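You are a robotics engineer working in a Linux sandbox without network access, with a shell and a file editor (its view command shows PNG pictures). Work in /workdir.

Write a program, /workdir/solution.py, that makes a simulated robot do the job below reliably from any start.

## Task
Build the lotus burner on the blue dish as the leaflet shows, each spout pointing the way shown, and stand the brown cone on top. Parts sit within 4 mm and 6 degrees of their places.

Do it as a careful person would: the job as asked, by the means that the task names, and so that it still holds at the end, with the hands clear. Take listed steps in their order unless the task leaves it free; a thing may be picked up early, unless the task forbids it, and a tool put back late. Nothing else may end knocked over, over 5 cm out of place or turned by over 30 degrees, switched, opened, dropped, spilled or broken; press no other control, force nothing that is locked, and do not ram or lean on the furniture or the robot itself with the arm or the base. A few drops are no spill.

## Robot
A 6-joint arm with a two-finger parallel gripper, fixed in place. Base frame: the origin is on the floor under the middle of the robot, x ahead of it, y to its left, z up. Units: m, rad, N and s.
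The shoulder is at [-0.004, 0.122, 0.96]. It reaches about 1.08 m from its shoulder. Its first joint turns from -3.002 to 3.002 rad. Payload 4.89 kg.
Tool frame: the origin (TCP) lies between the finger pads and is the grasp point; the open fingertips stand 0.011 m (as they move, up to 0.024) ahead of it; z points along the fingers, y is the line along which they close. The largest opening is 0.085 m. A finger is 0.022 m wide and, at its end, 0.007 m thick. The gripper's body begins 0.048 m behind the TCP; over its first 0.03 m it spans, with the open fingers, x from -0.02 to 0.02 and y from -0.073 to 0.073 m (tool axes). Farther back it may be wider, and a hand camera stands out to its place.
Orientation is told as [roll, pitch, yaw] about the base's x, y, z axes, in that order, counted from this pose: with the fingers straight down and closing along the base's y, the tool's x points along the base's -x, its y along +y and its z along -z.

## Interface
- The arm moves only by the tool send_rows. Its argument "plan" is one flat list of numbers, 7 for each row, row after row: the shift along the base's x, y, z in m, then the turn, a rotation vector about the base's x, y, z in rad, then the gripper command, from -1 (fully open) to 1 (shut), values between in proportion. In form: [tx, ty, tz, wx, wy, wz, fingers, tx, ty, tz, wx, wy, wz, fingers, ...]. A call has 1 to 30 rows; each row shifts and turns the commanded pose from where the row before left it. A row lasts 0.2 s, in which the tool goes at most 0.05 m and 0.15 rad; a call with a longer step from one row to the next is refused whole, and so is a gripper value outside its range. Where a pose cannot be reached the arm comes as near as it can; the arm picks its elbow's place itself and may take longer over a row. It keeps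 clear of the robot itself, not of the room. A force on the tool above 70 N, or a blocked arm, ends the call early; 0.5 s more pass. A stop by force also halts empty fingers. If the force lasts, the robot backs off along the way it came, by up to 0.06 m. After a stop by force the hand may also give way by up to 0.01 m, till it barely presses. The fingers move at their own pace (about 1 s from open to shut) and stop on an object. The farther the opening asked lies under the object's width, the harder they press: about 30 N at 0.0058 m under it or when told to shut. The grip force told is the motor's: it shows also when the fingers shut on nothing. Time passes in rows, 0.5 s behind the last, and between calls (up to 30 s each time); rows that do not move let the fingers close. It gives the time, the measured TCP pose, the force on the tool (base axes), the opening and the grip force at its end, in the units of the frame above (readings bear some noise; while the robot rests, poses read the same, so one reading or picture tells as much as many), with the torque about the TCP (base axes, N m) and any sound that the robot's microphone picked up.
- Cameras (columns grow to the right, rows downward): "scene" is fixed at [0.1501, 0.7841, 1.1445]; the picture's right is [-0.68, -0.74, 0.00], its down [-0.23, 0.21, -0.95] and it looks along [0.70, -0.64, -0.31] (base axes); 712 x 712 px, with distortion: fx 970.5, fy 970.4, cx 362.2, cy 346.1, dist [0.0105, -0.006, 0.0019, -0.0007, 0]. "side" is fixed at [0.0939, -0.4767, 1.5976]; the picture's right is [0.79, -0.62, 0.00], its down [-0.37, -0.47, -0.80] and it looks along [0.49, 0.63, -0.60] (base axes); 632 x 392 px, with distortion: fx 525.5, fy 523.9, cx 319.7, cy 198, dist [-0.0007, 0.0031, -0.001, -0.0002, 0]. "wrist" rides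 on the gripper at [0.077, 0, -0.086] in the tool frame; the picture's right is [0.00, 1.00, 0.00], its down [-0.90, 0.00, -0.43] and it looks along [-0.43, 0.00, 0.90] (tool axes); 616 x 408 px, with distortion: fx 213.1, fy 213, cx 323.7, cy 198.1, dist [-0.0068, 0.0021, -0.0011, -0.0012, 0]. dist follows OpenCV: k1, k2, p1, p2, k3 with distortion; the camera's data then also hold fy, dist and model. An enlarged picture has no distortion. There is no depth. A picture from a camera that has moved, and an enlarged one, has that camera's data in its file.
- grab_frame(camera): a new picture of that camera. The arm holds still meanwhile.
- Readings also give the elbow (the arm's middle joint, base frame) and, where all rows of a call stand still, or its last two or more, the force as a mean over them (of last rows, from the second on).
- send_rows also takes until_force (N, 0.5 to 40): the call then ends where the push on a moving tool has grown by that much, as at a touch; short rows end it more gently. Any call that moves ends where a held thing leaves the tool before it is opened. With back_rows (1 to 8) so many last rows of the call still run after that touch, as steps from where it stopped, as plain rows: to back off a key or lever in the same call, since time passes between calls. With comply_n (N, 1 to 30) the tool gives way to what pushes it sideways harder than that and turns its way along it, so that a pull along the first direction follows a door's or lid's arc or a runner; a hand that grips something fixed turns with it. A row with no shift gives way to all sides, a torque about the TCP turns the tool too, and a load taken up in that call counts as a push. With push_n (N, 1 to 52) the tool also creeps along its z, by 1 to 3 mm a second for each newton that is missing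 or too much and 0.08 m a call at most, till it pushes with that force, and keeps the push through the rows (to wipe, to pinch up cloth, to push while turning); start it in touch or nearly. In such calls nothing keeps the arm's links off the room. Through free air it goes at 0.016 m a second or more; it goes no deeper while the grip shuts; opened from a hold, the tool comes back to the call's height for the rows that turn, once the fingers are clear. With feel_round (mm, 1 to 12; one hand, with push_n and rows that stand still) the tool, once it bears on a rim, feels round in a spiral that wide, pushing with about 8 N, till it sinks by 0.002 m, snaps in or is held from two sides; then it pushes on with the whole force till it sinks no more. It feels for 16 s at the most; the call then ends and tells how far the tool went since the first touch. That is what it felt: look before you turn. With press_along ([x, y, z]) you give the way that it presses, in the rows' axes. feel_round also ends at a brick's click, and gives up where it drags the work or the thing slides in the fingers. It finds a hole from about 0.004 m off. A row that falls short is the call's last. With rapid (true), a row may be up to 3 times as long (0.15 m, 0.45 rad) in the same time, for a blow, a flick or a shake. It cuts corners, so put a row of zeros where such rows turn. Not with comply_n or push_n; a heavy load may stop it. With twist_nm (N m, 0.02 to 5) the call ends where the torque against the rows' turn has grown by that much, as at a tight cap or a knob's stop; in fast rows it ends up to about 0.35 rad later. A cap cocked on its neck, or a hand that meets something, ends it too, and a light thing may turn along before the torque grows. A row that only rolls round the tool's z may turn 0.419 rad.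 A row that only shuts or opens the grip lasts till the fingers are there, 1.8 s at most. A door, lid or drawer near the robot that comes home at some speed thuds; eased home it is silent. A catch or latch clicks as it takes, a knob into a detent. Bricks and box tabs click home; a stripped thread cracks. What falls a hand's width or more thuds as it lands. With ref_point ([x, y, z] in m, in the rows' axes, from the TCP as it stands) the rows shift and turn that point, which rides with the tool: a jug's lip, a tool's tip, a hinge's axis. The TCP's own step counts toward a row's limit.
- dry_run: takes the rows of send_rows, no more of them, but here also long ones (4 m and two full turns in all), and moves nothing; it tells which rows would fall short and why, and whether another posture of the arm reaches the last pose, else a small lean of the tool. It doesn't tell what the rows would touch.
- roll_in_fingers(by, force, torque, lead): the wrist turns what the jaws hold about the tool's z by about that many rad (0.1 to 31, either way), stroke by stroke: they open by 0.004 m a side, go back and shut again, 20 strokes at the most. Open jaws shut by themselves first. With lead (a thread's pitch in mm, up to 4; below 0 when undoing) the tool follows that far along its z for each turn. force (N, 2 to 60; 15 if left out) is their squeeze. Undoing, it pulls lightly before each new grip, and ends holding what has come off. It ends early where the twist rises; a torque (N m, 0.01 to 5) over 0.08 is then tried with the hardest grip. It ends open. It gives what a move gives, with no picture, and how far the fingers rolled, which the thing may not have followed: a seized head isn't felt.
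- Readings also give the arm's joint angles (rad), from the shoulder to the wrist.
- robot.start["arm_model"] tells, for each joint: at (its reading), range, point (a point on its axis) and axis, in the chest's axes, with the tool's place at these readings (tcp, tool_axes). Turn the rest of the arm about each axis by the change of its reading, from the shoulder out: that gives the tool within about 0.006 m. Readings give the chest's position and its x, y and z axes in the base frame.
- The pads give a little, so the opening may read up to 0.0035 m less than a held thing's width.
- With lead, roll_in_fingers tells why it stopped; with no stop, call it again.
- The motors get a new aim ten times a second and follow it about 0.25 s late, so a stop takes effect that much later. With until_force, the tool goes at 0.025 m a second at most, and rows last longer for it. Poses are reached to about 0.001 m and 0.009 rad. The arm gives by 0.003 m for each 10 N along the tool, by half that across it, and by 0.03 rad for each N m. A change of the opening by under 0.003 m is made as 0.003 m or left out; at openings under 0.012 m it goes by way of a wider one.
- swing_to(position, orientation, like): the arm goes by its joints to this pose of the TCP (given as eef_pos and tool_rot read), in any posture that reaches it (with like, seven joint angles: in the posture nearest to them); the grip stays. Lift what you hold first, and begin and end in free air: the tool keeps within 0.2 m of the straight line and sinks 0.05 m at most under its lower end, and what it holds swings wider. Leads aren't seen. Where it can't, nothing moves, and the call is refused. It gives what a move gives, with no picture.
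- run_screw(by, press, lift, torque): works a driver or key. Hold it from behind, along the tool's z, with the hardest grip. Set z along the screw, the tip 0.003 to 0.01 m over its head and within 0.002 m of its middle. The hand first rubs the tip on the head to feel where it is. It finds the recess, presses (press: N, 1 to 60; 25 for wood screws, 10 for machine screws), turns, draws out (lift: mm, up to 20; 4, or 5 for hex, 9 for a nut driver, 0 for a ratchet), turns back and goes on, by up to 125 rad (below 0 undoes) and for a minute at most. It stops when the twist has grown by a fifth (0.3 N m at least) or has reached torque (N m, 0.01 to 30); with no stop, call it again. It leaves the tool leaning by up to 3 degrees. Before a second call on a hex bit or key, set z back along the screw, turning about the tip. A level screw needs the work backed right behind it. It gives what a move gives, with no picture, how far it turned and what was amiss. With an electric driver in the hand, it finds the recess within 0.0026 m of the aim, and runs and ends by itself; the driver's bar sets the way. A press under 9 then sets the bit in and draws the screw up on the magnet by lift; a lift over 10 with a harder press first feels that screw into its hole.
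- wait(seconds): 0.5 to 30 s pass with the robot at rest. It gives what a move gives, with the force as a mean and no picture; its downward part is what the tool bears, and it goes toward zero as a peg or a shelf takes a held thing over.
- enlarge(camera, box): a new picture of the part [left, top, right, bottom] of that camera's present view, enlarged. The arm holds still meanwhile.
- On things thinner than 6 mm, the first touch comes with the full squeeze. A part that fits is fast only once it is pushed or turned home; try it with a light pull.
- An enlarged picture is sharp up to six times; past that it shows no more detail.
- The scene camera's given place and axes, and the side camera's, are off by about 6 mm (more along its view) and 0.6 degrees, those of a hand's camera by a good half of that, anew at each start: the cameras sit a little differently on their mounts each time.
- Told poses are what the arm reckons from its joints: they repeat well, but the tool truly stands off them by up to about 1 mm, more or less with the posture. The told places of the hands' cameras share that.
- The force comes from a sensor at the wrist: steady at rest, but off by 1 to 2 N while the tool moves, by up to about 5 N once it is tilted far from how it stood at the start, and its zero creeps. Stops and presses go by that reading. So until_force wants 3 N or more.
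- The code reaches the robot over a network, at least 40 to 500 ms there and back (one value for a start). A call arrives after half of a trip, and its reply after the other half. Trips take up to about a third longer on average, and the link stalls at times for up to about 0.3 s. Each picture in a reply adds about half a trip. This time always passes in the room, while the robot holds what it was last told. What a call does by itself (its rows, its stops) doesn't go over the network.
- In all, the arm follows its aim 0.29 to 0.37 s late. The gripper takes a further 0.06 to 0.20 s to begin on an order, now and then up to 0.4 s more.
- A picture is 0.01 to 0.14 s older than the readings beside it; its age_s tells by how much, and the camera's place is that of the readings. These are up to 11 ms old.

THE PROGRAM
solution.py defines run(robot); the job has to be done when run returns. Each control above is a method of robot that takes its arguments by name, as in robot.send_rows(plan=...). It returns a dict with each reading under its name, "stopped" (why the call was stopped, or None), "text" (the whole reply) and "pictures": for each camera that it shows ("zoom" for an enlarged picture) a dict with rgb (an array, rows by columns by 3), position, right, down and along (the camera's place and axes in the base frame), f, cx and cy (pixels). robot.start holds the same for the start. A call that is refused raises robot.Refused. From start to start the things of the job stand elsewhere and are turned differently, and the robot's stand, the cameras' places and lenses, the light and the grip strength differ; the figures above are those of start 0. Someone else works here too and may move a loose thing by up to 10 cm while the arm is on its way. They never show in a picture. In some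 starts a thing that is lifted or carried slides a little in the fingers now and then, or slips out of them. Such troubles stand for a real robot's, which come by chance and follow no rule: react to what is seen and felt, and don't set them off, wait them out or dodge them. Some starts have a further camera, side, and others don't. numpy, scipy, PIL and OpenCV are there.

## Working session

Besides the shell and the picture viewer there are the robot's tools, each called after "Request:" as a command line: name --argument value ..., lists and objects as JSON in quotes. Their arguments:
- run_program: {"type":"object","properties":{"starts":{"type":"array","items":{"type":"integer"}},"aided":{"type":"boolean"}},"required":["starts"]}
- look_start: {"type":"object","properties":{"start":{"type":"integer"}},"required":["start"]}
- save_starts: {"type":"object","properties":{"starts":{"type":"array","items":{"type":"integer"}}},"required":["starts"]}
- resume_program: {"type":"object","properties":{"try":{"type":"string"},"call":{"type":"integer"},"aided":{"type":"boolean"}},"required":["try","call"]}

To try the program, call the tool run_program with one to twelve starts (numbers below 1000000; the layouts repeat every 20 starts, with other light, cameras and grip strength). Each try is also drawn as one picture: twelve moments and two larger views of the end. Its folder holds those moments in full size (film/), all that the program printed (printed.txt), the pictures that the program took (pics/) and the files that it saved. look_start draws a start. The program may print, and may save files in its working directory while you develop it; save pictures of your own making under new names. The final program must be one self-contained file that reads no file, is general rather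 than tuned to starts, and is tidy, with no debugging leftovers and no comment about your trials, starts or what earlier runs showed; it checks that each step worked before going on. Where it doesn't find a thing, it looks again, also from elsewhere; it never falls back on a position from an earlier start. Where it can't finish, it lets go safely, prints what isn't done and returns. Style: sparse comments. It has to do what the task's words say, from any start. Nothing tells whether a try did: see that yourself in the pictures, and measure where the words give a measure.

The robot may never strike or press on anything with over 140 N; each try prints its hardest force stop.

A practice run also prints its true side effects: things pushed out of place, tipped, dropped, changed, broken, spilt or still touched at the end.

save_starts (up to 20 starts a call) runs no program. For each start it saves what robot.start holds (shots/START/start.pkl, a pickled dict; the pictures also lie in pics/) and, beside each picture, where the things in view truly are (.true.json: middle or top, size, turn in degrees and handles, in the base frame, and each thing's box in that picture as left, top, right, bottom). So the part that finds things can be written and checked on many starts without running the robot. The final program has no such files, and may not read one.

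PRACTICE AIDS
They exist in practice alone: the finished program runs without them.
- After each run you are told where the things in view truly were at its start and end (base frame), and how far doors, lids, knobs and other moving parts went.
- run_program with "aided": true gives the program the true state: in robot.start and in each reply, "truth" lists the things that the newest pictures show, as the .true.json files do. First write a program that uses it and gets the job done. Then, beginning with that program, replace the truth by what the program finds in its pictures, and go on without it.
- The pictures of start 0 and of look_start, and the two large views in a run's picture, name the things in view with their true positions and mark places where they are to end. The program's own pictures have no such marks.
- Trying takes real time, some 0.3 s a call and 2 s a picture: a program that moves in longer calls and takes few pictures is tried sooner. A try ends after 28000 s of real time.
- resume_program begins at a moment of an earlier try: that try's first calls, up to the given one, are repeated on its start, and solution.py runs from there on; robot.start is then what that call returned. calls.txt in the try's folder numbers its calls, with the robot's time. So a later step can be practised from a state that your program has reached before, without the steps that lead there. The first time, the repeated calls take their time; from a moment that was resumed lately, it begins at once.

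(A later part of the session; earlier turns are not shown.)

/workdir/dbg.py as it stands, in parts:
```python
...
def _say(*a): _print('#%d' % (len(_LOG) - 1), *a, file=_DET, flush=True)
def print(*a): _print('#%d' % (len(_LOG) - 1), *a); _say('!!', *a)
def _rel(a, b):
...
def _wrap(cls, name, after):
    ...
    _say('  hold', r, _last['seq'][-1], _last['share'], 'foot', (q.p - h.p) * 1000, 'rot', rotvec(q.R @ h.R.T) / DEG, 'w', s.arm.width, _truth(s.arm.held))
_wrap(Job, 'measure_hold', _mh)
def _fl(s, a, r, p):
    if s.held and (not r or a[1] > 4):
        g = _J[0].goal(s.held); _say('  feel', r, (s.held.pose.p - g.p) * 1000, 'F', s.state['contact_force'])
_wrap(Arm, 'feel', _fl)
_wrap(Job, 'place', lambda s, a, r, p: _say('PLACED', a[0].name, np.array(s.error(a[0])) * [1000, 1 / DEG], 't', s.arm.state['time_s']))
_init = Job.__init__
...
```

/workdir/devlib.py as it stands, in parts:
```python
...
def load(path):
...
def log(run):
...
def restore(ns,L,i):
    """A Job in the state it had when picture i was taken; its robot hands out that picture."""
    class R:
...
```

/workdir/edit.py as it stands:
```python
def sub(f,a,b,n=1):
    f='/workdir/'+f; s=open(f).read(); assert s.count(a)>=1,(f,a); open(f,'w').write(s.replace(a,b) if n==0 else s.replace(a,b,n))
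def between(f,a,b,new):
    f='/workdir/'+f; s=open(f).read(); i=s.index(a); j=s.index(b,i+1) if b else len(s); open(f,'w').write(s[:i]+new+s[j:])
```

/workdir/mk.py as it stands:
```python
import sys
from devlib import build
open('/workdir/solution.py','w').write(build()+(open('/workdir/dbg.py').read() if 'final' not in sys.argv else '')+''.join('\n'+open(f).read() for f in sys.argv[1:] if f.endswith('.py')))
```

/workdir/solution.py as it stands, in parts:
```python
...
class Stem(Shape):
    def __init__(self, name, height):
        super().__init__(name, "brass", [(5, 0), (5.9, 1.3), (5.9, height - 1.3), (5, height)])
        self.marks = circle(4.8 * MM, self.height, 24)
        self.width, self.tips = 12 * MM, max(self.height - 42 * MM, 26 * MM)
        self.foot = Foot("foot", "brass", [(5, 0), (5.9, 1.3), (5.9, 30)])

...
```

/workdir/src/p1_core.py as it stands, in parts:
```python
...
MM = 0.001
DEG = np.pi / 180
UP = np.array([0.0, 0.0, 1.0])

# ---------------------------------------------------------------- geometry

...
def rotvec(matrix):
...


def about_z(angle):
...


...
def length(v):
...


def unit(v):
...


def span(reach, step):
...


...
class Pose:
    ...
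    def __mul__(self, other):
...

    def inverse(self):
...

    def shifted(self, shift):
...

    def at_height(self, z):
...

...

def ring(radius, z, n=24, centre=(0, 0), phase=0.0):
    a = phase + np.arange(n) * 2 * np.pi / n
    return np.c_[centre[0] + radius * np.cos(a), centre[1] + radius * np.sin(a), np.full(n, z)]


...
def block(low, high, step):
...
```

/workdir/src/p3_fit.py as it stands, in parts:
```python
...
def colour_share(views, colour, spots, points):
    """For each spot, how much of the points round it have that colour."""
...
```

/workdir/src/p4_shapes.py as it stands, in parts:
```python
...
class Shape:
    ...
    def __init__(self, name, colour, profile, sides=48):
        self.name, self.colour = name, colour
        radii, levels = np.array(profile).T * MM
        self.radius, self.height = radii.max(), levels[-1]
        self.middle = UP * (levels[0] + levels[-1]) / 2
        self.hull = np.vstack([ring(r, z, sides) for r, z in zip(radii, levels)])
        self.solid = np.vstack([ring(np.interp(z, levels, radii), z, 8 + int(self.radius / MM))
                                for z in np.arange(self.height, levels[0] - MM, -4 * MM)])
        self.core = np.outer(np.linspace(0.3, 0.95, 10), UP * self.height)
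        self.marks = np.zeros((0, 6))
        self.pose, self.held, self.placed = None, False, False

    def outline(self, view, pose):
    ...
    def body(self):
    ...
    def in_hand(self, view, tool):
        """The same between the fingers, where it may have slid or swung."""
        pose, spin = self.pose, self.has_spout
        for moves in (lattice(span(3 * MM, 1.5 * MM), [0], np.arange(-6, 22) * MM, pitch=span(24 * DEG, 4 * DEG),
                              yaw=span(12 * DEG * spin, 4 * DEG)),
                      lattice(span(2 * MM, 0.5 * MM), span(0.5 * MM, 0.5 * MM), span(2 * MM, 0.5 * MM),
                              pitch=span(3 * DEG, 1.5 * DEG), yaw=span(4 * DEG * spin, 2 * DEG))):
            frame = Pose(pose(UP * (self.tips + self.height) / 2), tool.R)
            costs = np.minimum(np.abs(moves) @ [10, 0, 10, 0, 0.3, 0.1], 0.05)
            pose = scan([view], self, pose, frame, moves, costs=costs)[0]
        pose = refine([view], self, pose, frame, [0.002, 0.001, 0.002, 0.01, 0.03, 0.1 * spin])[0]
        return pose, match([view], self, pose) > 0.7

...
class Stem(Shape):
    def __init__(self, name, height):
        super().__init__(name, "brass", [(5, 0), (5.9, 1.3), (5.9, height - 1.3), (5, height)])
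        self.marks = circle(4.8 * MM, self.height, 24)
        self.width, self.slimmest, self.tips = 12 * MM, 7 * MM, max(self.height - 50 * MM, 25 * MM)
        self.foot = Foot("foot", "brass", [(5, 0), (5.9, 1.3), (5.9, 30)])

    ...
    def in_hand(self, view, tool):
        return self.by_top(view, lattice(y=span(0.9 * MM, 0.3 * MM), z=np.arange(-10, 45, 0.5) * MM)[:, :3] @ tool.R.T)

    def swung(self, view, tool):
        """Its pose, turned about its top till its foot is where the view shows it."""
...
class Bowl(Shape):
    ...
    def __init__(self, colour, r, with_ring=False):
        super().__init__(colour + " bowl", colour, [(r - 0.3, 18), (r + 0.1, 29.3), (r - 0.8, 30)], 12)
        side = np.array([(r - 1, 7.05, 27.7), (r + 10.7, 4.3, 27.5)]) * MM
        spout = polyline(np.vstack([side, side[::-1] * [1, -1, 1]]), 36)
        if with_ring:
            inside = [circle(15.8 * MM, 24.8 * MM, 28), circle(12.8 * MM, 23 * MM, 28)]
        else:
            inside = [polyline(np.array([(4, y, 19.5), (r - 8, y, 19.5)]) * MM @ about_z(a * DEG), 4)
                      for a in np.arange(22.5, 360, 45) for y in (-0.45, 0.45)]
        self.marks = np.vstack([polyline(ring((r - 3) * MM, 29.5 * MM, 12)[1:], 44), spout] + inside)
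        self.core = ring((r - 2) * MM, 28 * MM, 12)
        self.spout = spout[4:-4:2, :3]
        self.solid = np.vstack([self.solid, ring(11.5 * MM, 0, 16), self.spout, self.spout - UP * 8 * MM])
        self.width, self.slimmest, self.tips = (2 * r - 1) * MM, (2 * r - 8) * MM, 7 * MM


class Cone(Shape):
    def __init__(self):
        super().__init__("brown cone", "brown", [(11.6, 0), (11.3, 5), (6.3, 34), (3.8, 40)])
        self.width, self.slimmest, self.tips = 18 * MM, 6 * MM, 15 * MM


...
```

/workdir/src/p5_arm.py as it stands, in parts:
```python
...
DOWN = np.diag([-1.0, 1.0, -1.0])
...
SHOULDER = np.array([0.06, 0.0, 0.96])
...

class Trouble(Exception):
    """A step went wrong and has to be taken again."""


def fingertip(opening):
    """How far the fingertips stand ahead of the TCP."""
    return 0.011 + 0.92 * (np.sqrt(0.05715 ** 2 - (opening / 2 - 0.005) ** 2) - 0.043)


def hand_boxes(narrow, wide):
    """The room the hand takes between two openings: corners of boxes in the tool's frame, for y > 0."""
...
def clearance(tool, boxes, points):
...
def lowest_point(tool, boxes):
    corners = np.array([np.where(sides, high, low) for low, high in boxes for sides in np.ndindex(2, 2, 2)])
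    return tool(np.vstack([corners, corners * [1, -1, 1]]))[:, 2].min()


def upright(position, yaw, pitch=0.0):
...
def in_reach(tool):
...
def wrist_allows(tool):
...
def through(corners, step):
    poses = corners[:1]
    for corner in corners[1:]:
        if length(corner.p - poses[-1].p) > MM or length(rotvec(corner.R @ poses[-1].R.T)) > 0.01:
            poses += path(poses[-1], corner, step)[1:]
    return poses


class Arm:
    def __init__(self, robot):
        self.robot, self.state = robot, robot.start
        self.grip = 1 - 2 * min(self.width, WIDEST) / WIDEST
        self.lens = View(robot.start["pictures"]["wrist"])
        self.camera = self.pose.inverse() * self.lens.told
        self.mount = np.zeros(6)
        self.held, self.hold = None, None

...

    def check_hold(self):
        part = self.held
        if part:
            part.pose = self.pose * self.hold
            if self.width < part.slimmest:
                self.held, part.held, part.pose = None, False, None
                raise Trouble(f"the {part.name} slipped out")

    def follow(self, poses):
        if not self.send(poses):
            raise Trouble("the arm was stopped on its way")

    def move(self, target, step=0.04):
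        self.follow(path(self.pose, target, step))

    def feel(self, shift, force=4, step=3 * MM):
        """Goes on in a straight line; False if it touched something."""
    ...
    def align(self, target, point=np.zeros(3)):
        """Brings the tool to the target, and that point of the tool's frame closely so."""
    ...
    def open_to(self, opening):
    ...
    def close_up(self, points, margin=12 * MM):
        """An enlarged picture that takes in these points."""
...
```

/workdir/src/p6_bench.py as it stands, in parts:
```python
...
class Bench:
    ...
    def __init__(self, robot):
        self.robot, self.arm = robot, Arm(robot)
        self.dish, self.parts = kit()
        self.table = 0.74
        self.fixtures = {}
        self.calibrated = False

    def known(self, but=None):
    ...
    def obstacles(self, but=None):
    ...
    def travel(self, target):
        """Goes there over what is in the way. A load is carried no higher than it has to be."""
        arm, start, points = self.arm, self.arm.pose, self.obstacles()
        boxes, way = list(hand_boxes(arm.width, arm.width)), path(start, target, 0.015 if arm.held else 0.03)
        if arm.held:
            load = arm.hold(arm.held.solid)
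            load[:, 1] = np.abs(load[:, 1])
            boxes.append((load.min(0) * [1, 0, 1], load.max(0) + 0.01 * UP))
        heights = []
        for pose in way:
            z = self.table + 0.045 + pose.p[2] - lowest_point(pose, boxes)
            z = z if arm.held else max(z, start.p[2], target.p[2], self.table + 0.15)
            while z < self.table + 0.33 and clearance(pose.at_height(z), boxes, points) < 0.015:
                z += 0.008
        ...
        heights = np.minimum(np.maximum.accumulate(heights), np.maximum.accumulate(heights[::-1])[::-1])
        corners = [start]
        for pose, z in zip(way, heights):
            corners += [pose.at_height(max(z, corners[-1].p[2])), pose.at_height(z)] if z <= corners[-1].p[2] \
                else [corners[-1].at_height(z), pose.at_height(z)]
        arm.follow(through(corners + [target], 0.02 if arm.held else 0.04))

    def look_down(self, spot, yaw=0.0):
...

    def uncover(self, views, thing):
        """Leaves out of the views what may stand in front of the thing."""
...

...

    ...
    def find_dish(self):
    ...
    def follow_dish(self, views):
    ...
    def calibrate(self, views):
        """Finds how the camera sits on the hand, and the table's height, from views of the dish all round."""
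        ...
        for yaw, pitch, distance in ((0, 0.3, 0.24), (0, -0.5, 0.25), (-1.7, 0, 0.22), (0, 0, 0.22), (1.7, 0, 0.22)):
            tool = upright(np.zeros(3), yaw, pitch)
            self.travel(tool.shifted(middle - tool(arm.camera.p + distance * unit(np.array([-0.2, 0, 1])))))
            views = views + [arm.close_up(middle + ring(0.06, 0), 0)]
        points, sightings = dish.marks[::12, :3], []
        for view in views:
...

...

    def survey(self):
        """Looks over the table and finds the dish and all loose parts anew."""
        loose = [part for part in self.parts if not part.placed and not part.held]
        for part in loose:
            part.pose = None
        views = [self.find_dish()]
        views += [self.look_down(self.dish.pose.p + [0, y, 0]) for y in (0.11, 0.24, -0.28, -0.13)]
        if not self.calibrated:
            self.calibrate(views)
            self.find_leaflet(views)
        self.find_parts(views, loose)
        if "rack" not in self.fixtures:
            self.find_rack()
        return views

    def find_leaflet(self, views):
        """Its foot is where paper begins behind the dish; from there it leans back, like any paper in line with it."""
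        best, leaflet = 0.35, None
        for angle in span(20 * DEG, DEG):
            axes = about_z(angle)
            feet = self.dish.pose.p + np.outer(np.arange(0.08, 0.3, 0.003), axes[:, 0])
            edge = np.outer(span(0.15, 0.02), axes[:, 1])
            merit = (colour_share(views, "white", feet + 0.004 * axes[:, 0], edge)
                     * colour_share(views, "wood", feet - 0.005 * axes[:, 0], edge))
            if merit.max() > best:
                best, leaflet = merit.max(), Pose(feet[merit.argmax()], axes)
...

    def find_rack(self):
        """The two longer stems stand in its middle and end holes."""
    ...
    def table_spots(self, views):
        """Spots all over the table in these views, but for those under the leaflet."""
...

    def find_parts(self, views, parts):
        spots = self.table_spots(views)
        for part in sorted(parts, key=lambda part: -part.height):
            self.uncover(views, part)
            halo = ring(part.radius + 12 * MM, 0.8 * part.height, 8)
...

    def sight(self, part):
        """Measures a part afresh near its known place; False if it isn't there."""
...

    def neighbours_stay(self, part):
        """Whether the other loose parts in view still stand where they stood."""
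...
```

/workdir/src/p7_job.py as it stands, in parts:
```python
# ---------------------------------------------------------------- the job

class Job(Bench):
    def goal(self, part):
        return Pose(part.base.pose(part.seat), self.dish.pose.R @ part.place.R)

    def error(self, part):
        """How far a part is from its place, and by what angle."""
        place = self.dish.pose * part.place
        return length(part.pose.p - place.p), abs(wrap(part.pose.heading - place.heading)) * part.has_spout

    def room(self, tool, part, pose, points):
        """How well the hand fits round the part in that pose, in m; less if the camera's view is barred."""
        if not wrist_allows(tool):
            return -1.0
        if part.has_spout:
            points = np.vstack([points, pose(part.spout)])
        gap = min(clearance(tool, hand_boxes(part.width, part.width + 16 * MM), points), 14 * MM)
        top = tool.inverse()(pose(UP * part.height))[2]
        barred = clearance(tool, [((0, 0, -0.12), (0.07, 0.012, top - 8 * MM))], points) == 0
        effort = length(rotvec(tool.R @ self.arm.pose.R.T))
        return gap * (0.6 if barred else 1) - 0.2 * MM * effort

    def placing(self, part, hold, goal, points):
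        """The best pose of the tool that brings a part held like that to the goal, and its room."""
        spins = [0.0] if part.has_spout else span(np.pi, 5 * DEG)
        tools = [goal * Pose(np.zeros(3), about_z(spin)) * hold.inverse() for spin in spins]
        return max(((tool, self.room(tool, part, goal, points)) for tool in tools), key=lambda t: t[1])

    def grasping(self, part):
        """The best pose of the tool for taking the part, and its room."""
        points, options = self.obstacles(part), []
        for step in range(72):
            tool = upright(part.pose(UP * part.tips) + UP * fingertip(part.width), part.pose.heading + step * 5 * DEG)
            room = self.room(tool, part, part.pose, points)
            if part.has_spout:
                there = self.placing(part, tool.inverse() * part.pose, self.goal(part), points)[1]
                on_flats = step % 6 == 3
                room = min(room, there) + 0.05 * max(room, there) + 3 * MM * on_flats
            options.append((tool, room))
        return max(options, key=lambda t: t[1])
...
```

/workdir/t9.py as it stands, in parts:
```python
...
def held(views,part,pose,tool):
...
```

```bash
cd /workdir && python3 - <<'EOF'
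from edit import *
sub('src/p4_shapes.py','self.width, self.slimmest, self.tips = 12 * MM, 7 * MM, ','self.width, self.tips = 12 * MM, ')
sub('src/p4_shapes.py','self.width, self.slimmest, self.tips = (2 * r - 1) * MM, (2 * r - 8) * MM, 7 * MM','self.width, self.tips = (2 * r - 1) * MM, 7 * MM')
sub('src/p4_shapes.py','self.width, self.slimmest, self.tips = 18 * MM, 6 * MM, 15 * MM','self.width, self.tips = 18 * MM, 15 * MM')
between('src/p5_arm.py','    def check_hold','    def follow','''    def check_hold(self):
        part = self.held
        if not part:
            return
        part.pose = self.pose * self.hold
        if abs(self.width - self.gripped) > 4 * MM:
            self.state = self.robot.wait(seconds=1.0)
            self.gripped = self.width
            if self.width > 3 * MM:
                raise Trouble(f"the {part.name} has shifted in the fingers")
            self.held, part.held = None, False
            raise part.lost("slipped out of the fingers")

''')
sub('src/p5_arm.py','self.held, self.hold = None, None','self.held, self.hold, self.gripped = None, None, None')
between('src/p5_arm.py','class Trouble','def fingertip','')
sub('src/p1_core.py','''# ---------------------------------------------------------------- geometry''','''class Trouble(Exception):
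    """A step went wrong and has to be taken again."""


# ---------------------------------------------------------------- geometry''')
sub('src/p4_shapes.py','''        self.pose, self.held, self.placed = None, False, False
''','''        self.pose, self.held, self.placed, self.may_lie = None, False, False, False

    def lost(self, how):
        self.pose, self.placed, self.may_lie = None, False, True
        return Trouble(f"the {self.name} {how}")
''')
sub('src/p4_shapes.py','np.arange(-6, 22) * MM','np.arange(-6, 24) * MM')
sub('src/p4_shapes.py','z=np.arange(-10, 45, 0.5) * MM','z=np.arange(-10, 52, 0.5) * MM')
sub('src/p4_shapes.py','''np.minimum(np.abs(moves) @ [10, 0, 10, 0, 0.3, 0.1], 0.05)''','''np.minimum(np.abs(moves) @ [10, 0, 10, 0, 0.3, 0.1], 0.05) + 0.3 * np.abs(moves[:, 4]) * (not spin)''')
sub('src/p6_bench.py','load.max(0) + 0.01 * UP))','load.max(0) - 0.025 * arm.pose.R[2].clip(None, 0)))')
sub('src/p6_bench.py','z = self.table + 0.045 + pose.p[2]','z = self.table + 0.03 + pose.p[2]')
between('src/p6_bench.py','        corners = [start]','        arm.follow(through','''        corners = [start]
        for pose, z in zip(way, heights):
            top = max(z, corners[-1].p[2])
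            corners += [corners[-1].at_height(top), pose.at_height(top), pose.at_height(z)]
''')
sub('src/p6_bench.py','''    def uncover''','''    def face(self, point, yaw, pitch=0.0, distance=0.2):
        """Brings the camera about that far from the point, if the arm can do that; False if not."""
        tool, boxes = upright(np.zeros(3), yaw, pitch), hand_boxes(self.arm.width, self.arm.width)
        for far in distance + np.arange(0, 0.15, 0.02):
            target = tool.shifted(point - tool(self.arm.camera.p + far * unit(np.array([-0.2, 0, 1]))))
            if in_reach(target) and wrist_allows(target) and clearance(target, boxes, self.obstacles()) > 0.02:
                self.travel(target)
                return True
        return False

    def uncover''')
sub('src/p6_bench.py','''            tool = upright(np.zeros(3), yaw, pitch)
            self.travel(tool.shifted(middle - tool(arm.camera.p + distance * unit(np.array([-0.2, 0, 1])))))
            views = views + [arm.close_up(middle + ring(0.06, 0), 0)]
''','''            if self.face(middle, yaw, pitch, distance):
                views = views + [arm.close_up(middle + ring(0.06, 0), 0)]
''')
between('src/p6_bench.py','    def survey','    def find_leaflet','''    def survey(self):
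        """Looks over the table and finds the dish and all loose parts anew."""
        loose = [part for part in self.parts if not part.placed]
        for part in loose:
            part.pose = None
        views = [self.find_dish()]
        views += [self.look_down(self.dish.pose.p + [0, y, 0]) for y in (0.11, 0.24, -0.28, -0.13)]
        if not self.calibrated:
            self.calibrate(views)
            self.find_leaflet(views)
        spots = self.table_spots(views)
        patch = np.vstack([ring(0.02, 0, 6), ring(0.045, 0, 12)])
        self.bare = spots[colour_share(views, "wood", spots, patch) > 0.85]
        self.find_parts(views, spots)
        if any(part.pose is None for part in loose):
            views += [self.look_down(self.dish.pose.p + [x, y, 0]) for x, y in
                      ((0.12, -0.2), (0.12, -0.35), (0, -0.45), (-0.12, -0.25), (-0.12, 0), (-0.12, 0.2))]
            self.find_parts(views, self.table_spots(views))
        if "rack" not in self.fixtures:
            self.find_rack()
        missing = [part.name for part in loose if part.pose is None]
        if missing:
            raise Trouble("not found: " + ", ".join(missing))

''')
sub('src/p6_bench.py','''    def find_parts(self, views, parts):
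        spots = self.table_spots(views)
        for part in sorted(parts, key=lambda part: -part.height):
''','''    def find_parts(self, views, spots):
        for part in sorted((part for part in self.parts if part.pose is None), key=lambda part: -part.height):
''')
sub('src/p6_bench.py','''    def neighbours_stay''','''    def seek(self, part):
        """The same, and from other sides if need be."""
        middle = part.pose(part.middle)
        return self.sight(part) or any(self.face(middle, yaw) and self.sight(part) for yaw in (0, 1.7, -1.7))

    def free_spot(self, near):
        spots = self.bare[length((self.bare - SHOULDER)[:, :2]) < 0.75]
        gaps = KDTree(self.obstacles()[:, :2]).query(spots[:, :2])[0]
        return spots[np.argmax(np.minimum(gaps, 0.07) - 0.05 * length(spots - near))]

    def neighbours_stay''')
sub('src/p6_bench.py','''        self.fixtures = {}
''','''        self.fixtures, self.bare = {}, None
''')
open('src/p7_job.py','w').write('''# ---------------------------------------------------------------- the job

PLAY = 12 * MM


class Job(Bench):
    def goal(self, part):
        return Pose(part.base.pose(part.seat), self.dish.pose.R @ part.place.R)

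    def sits_right(self, part):
        error = (self.dish.pose * part.place).inverse() * part.pose
        return length(error.p) < 3.5 * MM and error.tilt < 5 * DEG and abs(error.heading) * part.has_spout < 3.5 * DEG

    # Planning

    def room(self, tool, part, pose, points):
        """How well the hand fits round the part in that pose, in m; less if the camera's view is barred."""
        if not wrist_allows(tool) or not in_reach(tool.shifted(0.06 * UP)):
            return -1.0
        if part.has_spout:
            points = np.vstack([points, pose(part.spout)])
        gap = min(clearance(tool, hand_boxes(part.width, part.width + PLAY), points), 12 * MM)
        top = tool.inverse()(pose(UP * part.height))[2]
        barred = clearance(tool, [((0, 0, -0.12), (0.07, 0.012, top - 8 * MM))], points) == 0
        effort = length(rotvec(tool.R @ self.arm.pose.R.T))
        return gap * (0.6 if barred else 1) - 0.2 * MM * effort

    def placing(self, part, hold, goal, points, any_way=False):
        """The best pose of the tool that brings a part held like that to the goal, and its room."""
        spins = span(np.pi, 5 * DEG) if any_way or not part.has_spout else [0.0]
        tools = [goal * Pose(np.zeros(3), about_z(spin)) * hold.inverse() for spin in spins]
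        return max(((tool, self.room(tool, part, tool * hold, points)) for tool in tools), key=lambda t: t[1])

    def grasping(self, part, onward=True):
        """The best pose of the tool for taking the part, and its room; onward: a bowl's room at its place counts."""
        points, options = self.obstacles(part), []
        for step in range(70):
            tool = upright(part.pose(UP * part.tips) + UP * fingertip(part.width), part.pose.heading + step * np.pi / 35)
            room = self.room(tool, part, part.pose, points)
            if part.has_spout and onward:
                room = min(room, self.placing(part, tool.inverse() * part.pose, self.goal(part), points)[1])
            on_flats = part.has_spout and step % 5 == 0
            options.append((room * (1.6 if on_flats else 1), room, tool))
        _, room, tool = max(options, key=lambda t: t[0])
        return tool, room

    # Handling

    def rise(self):
        """Straight up, till the fingers are clear of the parts."""
        tool = self.arm.pose
        points = np.vstack([tool.p] + [t.body() for t in self.known() if not t.held])
        top = points[length((points - tool.p)[:, :2]) < 0.12, 2].max()
        self.arm.move(tool.at_height(max(top, self.table + 0.1) + 0.04), 0.02)

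    def pick(self, part, onward):
        arm = self.arm
        arm.open_to(part.width + PLAY)
        for _ in range(3):
            tool = self.grasping(part, onward)[0]
            grip = part.pose.inverse() * tool
            over = UP * (part.body()[:, 2].max() + 22 * MM - lowest_point(tool, hand_boxes(arm.width, arm.width)))
            self.travel(tool.shifted(over))
            if not self.sight(part):
                raise part.lost("is not where it was")
            if not self.neighbours_stay(part):
                raise part.lost("has other neighbours than before")
            if close(part.pose * grip, tool, 3 * MM, 4 * DEG):
                break
        tool = part.pose * grip
        arm.align(tool.shifted(over))
        if not arm.feel(tool.p - arm.pose.p):
            raise part.lost("could not be reached: the hand touched something")
        if not self.sight(part) or not close(part.pose * grip, arm.pose, 4 * MM, 5 * DEG):
            raise part.lost("is not between the fingers")
        arm.align(part.pose * grip)
        arm.open_to(0)
        if abs(arm.width - part.width) > 4 * MM:
            raise part.lost("was not gripped properly")
        hold = arm.pose.inverse() * part.pose
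        arm.held, arm.hold, arm.gripped = part, Pose(hold.p * [1, 0, 1], hold.R), arm.width
        part.held, part.placed = True, False

    def lift(self, part):
        """False if the part slid so far that it was set back, to be taken anew."""
        arm, stood = self.arm, part.pose
        arm.move(arm.pose.shifted(UP * 55 * MM), 0.008)
        hold = arm.hold
        self.measure_hold(False)
        if arm.hold.p[2] - hold.p[2] < 0.55 * (part.height - part.tips):
            return True
        arm.feel(UP * (stood.p[2] - part.pose.p[2] - 3 * MM), step=2 * MM)
        if part.pose.p[2] > stood.p[2] + 4 * MM:
            return True
        self.let_go(stood.p[2])
        return False

    def measure_hold(self, foot_free=True):
        """Looks how the held part sits in the fingers, and follows it if it has slid."""
        arm, part = self.arm, self.arm.held
        view = arm.close_up(np.vstack([part.body(), part.body() - 20 * MM * UP]), 8 * MM)
        pose, seen = part.in_hand(view, arm.pose)
        if seen:
            part.pose = pose
            if foot_free and isinstance(part, Stem):
                part.pose = part.swung(view, arm.pose)
            arm.hold = arm.pose.inverse() * part.pose
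        return seen

    def let_go(self, level):
        arm, part = self.arm, self.arm.held
        arm.held, part.held = None, False
        part.pose = Pose([*part.pose.p[:2], level], about_z(part.pose.heading))
        arm.open_to(arm.width + PLAY)
        above = part.pose.p[2] + part.height + 22 * MM - lowest_point(arm.pose, hand_boxes(arm.width, arm.width))
        arm.move(arm.pose.shifted(UP * above), 0.01)
        if not self.seek(part):
            raise part.lost("is not where it was put")

    def park(self, part):
        """Stands the held part on a free spot of the table."""
        arm = self.arm
        spot = Pose(self.free_spot(part.pose.p))
        tool = self.placing(part, arm.hold, spot, self.obstacles(), True)[0]
        self.travel(tool.shifted(UP * 45 * MM))
        self.measure_hold()
        arm.align(self.aim(part, Pose(spot.p, about_z(part.pose.heading)), 25 * MM))
        arm.feel(-UP * 32 * MM, step=2 * MM)
        self.let_go(self.table)

    # Fitting a part

    def over(self, tool, part):
        """The tool raised till the part's foot is higher than all around."""
        foot, points = tool(self.arm.hold.p), np.vstack([thing.body() for thing in self.known(part)])
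        return tool.shifted(UP * (points[length((points - foot)[:, :2]) < 0.1, 2].max() + 40 * MM - foot[2]))

    def aim(self, part, goal, lift):
        """The tool's pose that holds the part straight above the goal, with the least turn from now."""
        spin = 0.0 if part.has_spout else (goal.inverse() * part.pose).heading
        return goal * Pose(UP * lift, about_z(spin)) * self.arm.hold.inverse()

    def measure_base(self, part):
        """Looks past the held part at what it goes onto."""
        arm = self.arm
        for aside in (45 * MM, 65 * MM, 30 * MM):
            tool = self.over(self.placing(part, arm.hold, self.goal(part), self.obstacles())[0], part)
            tool = tool.shifted(-aside * unit(tool.R[:, 0] * [1, 1, 0]))
            while not in_reach(tool.shifted(0.01 * UP)):
                tool = tool.shifted(-0.005 * unit(tool.p * [1, 1, 0]))
            self.travel(tool)
            if not self.follow_dish([arm.close_up(self.dish.pose(ring(0.065, 0.02)), 0)]):
                self.find_dish()
            elif part.base is self.dish or self.sight(part.base):
                return
        raise Trouble(f"the place for the {part.name} was not seen")

    def place(self, part):
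        arm = self.arm
        self.measure_base(part)
        if not self.measure_hold():
            raise Trouble(f"the {part.name} does not sit in the fingers as it should")
        goal = self.goal(part)
        tool, room = self.placing(part, arm.hold, goal, self.obstacles())
        if room < MM:
            raise Trouble(f"the {part.name} needs another grip")
        self.travel(self.over(tool, part))
        self.measure_hold()
        self.insert(part, goal)
        self.let_go(goal.p[2])
        part.placed = self.sits_right(part)
        if not part.placed:
            raise Trouble(f"the {part.name} does not sit right")

    def insert(self, part, goal):
        arm = self.arm
        arm.align(self.aim(part, goal, part.pose.p[2] - goal.p[2]), arm.hold.p)
        arm.feel(goal.p + UP * (part.depth + 6 * MM) - part.pose.p)
        for _ in range(3):
            self.measure_hold()
            arm.align(self.aim(part, goal, part.depth + 4 * MM), arm.hold.p)
            touched = not arm.feel(-UP * (part.depth + 10 * MM), 5, 2 * MM)
            if touched and abs(part.pose.p[2] - goal.p[2]) < 3.5 * MM:
                return
            arm.move(arm.pose.shifted(UP * max(goal.p[2] + part.depth + 8 * MM - part.pose.p[2], 8 * MM)), 0.005)
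        raise Trouble(f"the {part.name} did not go in")

    # The whole

    def next_part(self):
        """The stems go in any order, the rest in turn; what sits above a missing part has to come off first."""
        todo = [part for part in self.parts if not part.placed]
        above = [part for part in self.parts[max(self.parts.index(todo[0]), 3):] if part.placed]
        stems = [part for part in todo if isinstance(part, Stem)]
        return above[-1] if above else max(stems, key=lambda s: min(self.grasping(s)[1], 8 * MM), default=todo[0])

    def step(self):
        if self.arm.held:
            return self.park(self.arm.held)
        if any(part.pose is None for part in self.parts):
            self.rise()
            return self.survey()
        part = self.next_part()
        onward = not part.placed and self.grasping(part)[1] > 2 * MM
        self.rise()
        self.pick(part, onward)
        if self.lift(part):
            self.place(part) if onward else self.park(part)

    def inspect(self):
        """Whether all still sits right; the bowls stand for the stems under them."""
        unsure = self.parts[3:]
        for yaw in (-0.4, 1.7, -1.7, 0.6, 2.5):
            if unsure and self.face(self.dish.pose([0, 0.015, 0.07]), yaw, 0, 0.22):
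                self.follow_dish([self.arm.close_up(self.dish.pose(ring(0.065, 0.02)), 0)])
                unsure = [part for part in unsure if not (self.sight(part) and self.sits_right(part))]
        for part in unsure:
            print(part.lost("does not sit right any more"))
        return not unsure

    def back_off(self):
        arm = self.arm
        if not arm.held and arm.grip > 0.99 and arm.width > 3 * MM:
            arm.open_to(arm.width + PLAY)
        arm.move(arm.pose.shifted(UP * 0.03), 0.01)

    def build(self):
        for _ in range(45):
            try:
                if all(part.placed for part in self.parts) and self.inspect():
                    return
                self.step()
            except (Trouble, self.robot.Refused) as trouble:
                print(trouble)
                if "not found" in str(trouble):
                    break
                self.back_off()
        print("Not done:", ", ".join(part.name for part in self.parts if not part.placed))


def run(robot):
    Job(robot).build()
''')
sub('src/p1_core.py','def ring(','''def close(a, b, distance, angle):
    return length(a.p - b.p) < distance and length(rotvec(a.R @ b.R.T)) < angle


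def ring(''')
sub('src/p5_arm.py','if length(corner.p - poses[-1].p) > MM or length(rotvec(corner.R @ poses[-1].R.T)) > 0.01:','if not close(corner, poses[-1], MM, 0.01):')
sub('dbg.py',"_say('PLACED', a[0].name, np.array(s.error(a[0])) * [1000, 1 / DEG],","_say('PLACED', a[0].name, _rel(s.dish.pose * a[0].place, a[0].pose),")
sub('dbg.py',"(not r or a[1] > 4)","(not r or a[1:2] == (5,))")
sub('dbg.py',"g = _J[0].goal(s.held);","g = _J[0].goal(s.held) if s.held.base.pose else Pose([0, 0, 0]);")
sub('dbg.py',"_wrap(Job, 'measure_hold', _mh)","_wrap(Job, 'measure_hold', _mh)\n_wrap(Job, 'park', lambda s, a, r, p: print('parked', a[0].name, a[0].pose.p * 1000))\n_wrap(Job, 'lift', lambda s, a, r, p: r or print('set back', a[0].name))")
EOF
python3 mk.py && cat > t14.py <<'EOF'
from devlib import *
import json,time
exec(build())
# planner on the true layouts
import re
for r in sorted(glob.glob('runs/005*')+glob.glob('runs/00[78]*'))[:]:
    L=pickle.load(open(r+'/log.pkl','rb'))
    if r[5:8]=='005': T=L[-1][1]; T=T if isinstance(T,dict) else {t['name']:t for t in T}
    else:
        T={}
        for l in L[:27]:
            for t in l[2].get('truth',[]): T[t['name']]=t
    j=restore(globals(),log('008_start113'),25); j.table=0.74; j.fixtures={}
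    g=lambda n:[t for k,t in T.items() if k.startswith(n.split()[0])][0]
    t=g('blue'); j.dish.pose=Pose([*t['centre'][:2],.74],about_z(t['yaw']*DEG))
    for p in j.parts:
        t=g(p.name); R=about_z(t['yaw']*DEG); p.pose=Pose(np.array([*t['centre'][:2],.74])-R[:,0]*.006*p.has_spout,R); p.placed=False
    j.find_rack(); j.fixtures['leaflet']=j.dish.pose(block([-.28,0.105,0],[.28,.105,0],.005)[:,None]+np.outer(np.arange(0,.31,.01),[0,.5,.866])).reshape(-1,3)
    out=[]; t0=time.time()
    while not all(p.placed for p in j.parts):
        p=j.next_part(); tool,room=j.grasping(p); hold=tool.inverse()*p.pose; _,r2=j.placing(p,hold,j.goal(p),j.obstacles(p))
        out.append('%s %.0f/%.0f%s'%(p.name[:3],room*1000,r2*1000,'(%d)'%round((tool*Pose([0,0,0],DOWN)).inverse().__mul__(p.pose).heading/DEG) if p.has_spout else ''))
        p.pose=j.goal(p); p.placed=True
    print(r[-3:],' '.join(out),round(time.time()-t0,1))
EOF
python3 t14.py
```

```text
100 sho 10/5 lon 12/12 med 6/12 gre 9/9(180) yel 12/12(26) pin 12/12(-180) bro 12/3 2.7
101 sho 12/5 lon 12/12 med 6/12 gre 9/9(180) yel 11/11(-154) pin 11/12(154) bro 12/3 2.5
102 sho 8/5 lon 12/12 med 6/12 gre 9/9(-180) yel 12/12(26) pin 12/12(154) bro 12/3 2.7
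103 sho 12/5 lon 12/12 med 6/12 gre 9/9(-180) yel 11/11(-154) pin 12/12(154) bro 12/3 2.5
104 sho 12/5 lon 12/12 med 6/12 gre 9/9(-180) yel 8/11(-154) pin 11/12(180) bro 5/3 2.5
105 sho 12/5 lon 12/12 med 6/12 gre 9/9(-180) yel 11/11(-154) pin 12/12(154) bro 12/3 2.6
106 sho 12/5 lon 12/12 med 6/12 gre 9/9(180) yel 12/12(26) pin 11/12(154) bro 12/3 2.5
107 sho 12/5 lon 12/12 med 6/12 gre 9/9(-180) yel 11/11(-154) pin 12/12(-180) bro 12/3 2.5
108 lon 12/12 med 6/12 sho 2/5 gre 9/9(-180) yel 12/12(26) pin 12/12(-180) bro 12/3 2.5
109 sho 12/5 lon 12/12 med 6/12 gre 9/9(-180) yel 11/11(-154) pin 12/12(154) bro 12/3 2.5
110 sho 12/5 lon 12/12 med 6/12 gre 9/9(154) yel 11/11(-154) pin 12/12(-180) bro 12/3 2.4
111 sho 12/5 lon 12/12 med 6/12 gre 9/9(180) yel 11/12(26) pin 12/12(154) bro 12/3 2.5
112 sho 12/5 lon 12/12 med 6/12 gre 9/9(-180) yel 11/12(26) pin 12/12(-180) bro 12/3 2.6
113 sho 12/5 lon 12/12 med 6/12 gre 9/9(180) yel 11/11(-154) pin 12/12(154) bro 12/3 2.4
114 sho 12/5 lon 12/12 med 6/12 gre 12/12(-10) yel -0/2(-134) pin 12/12(154) bro 12/3 2.3
115 sho 12/5 lon 12/12 med 6/12 gre 9/9(180) yel 11/11(-154) pin 12/12(-180) bro 12/3 2.6
116 sho 12/5 lon 12/12 med 6/12 gre 9/9(180) yel 12/12(26) pin 12/12(154) bro 12/3 2.5
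117 sho 12/5 lon 12/12 med 6/12 gre 9/9(154) yel 12/12(26) pin 12/12(154) bro 11/3 2.5
118 sho 12/5 lon 12/12 med 6/12 gre 9/9(-180) yel 12/12(26) pin 12/12(154) bro 12/3 2.3
119 sho 12/5 lon 12/12 med 6/12 gre 3/6(-175) yel 12/12(26) pin 12/12(-180) bro 11/3 2.5
120 sho 10/5 lon 12/12 med 6/12 gre 9/9(180) yel 12/12(26) pin 12/12(-180) bro 12/3 2.6
```

```bash
cd /workdir && python3 - <<'EOF'
from edit import *
sub('src/p7_job.py','''        gap = min(clearance(tool, hand_boxes(part.width, part.width + PLAY), points), 12 * MM)
''','''        boxes = hand_boxes(part.width, part.width + PLAY)
        gap = min(clearance(tool, boxes, points[points[:, 2] > lowest_point(tool, boxes) - 2 * MM]), 12 * MM)
''')
sub('src/p7_job.py','''        for step in range(70):
            tool = upright(part.pose(UP * part.tips) + UP * fingertip(part.width), part.pose.heading + step * np.pi / 35)
''','''        for step, higher in itertools.product(range(70), (0, 7 * MM)):
            tool = upright(part.pose(UP * (part.tips + higher + fingertip(part.width))),
                           part.pose.heading + step * np.pi / 35)
''')
sub('src/p7_job.py','room * (1.6 if on_flats else 1), room','room * (1.6 if on_flats else 1) * (0.6 if higher else 1), room')
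sub('src/p5_arm.py','''    corners = np.array([np.where(sides, high, low) for low, high in boxes for sides in np.ndindex(2, 2, 2)])
    return tool(np.vstack([corners, corners * [1, -1, 1]]))[:, 2].min()
''','''    up = tool.R[2] * [1, -np.sign(tool.R[2, 1]), 1]
    return tool.p[2] + (np.array(boxes) * up).min(1).sum(1).min()
''')
EOF
python3 t14.py | cut -c1-120 | sed -n '1,3p;5p;9p;20p' && python3 mk.py
```

```text
100 sho 10/12 med 12/12 lon 12/12 gre 9/9(180) yel 12/12(26) pin 12/12(-180) bro 12/12 3.1
101 sho 12/12 med 12/12 lon 12/12 gre 9/9(180) yel 11/11(-154) pin 11/12(154) bro 12/12 2.9
102 sho 12/12 med 12/12 lon 12/12 gre 9/9(-180) yel 12/12(26) pin 12/12(154) bro 12/12 3.1
104 sho 12/12 med 9/12 lon 12/12 gre 9/9(-180) yel 8/11(-154) pin 11/12(180) bro 5/12 2.9
108 sho 9/12 med 12/12 lon 12/12 gre 9/9(-180) yel 12/12(26) pin 12/12(-180) bro 12/12 3.0
119 sho 12/12 med 12/12 lon 12/12 gre 3/6(-175) yel 12/12(26) pin 12/12(-180) bro 11/12 3.0
```

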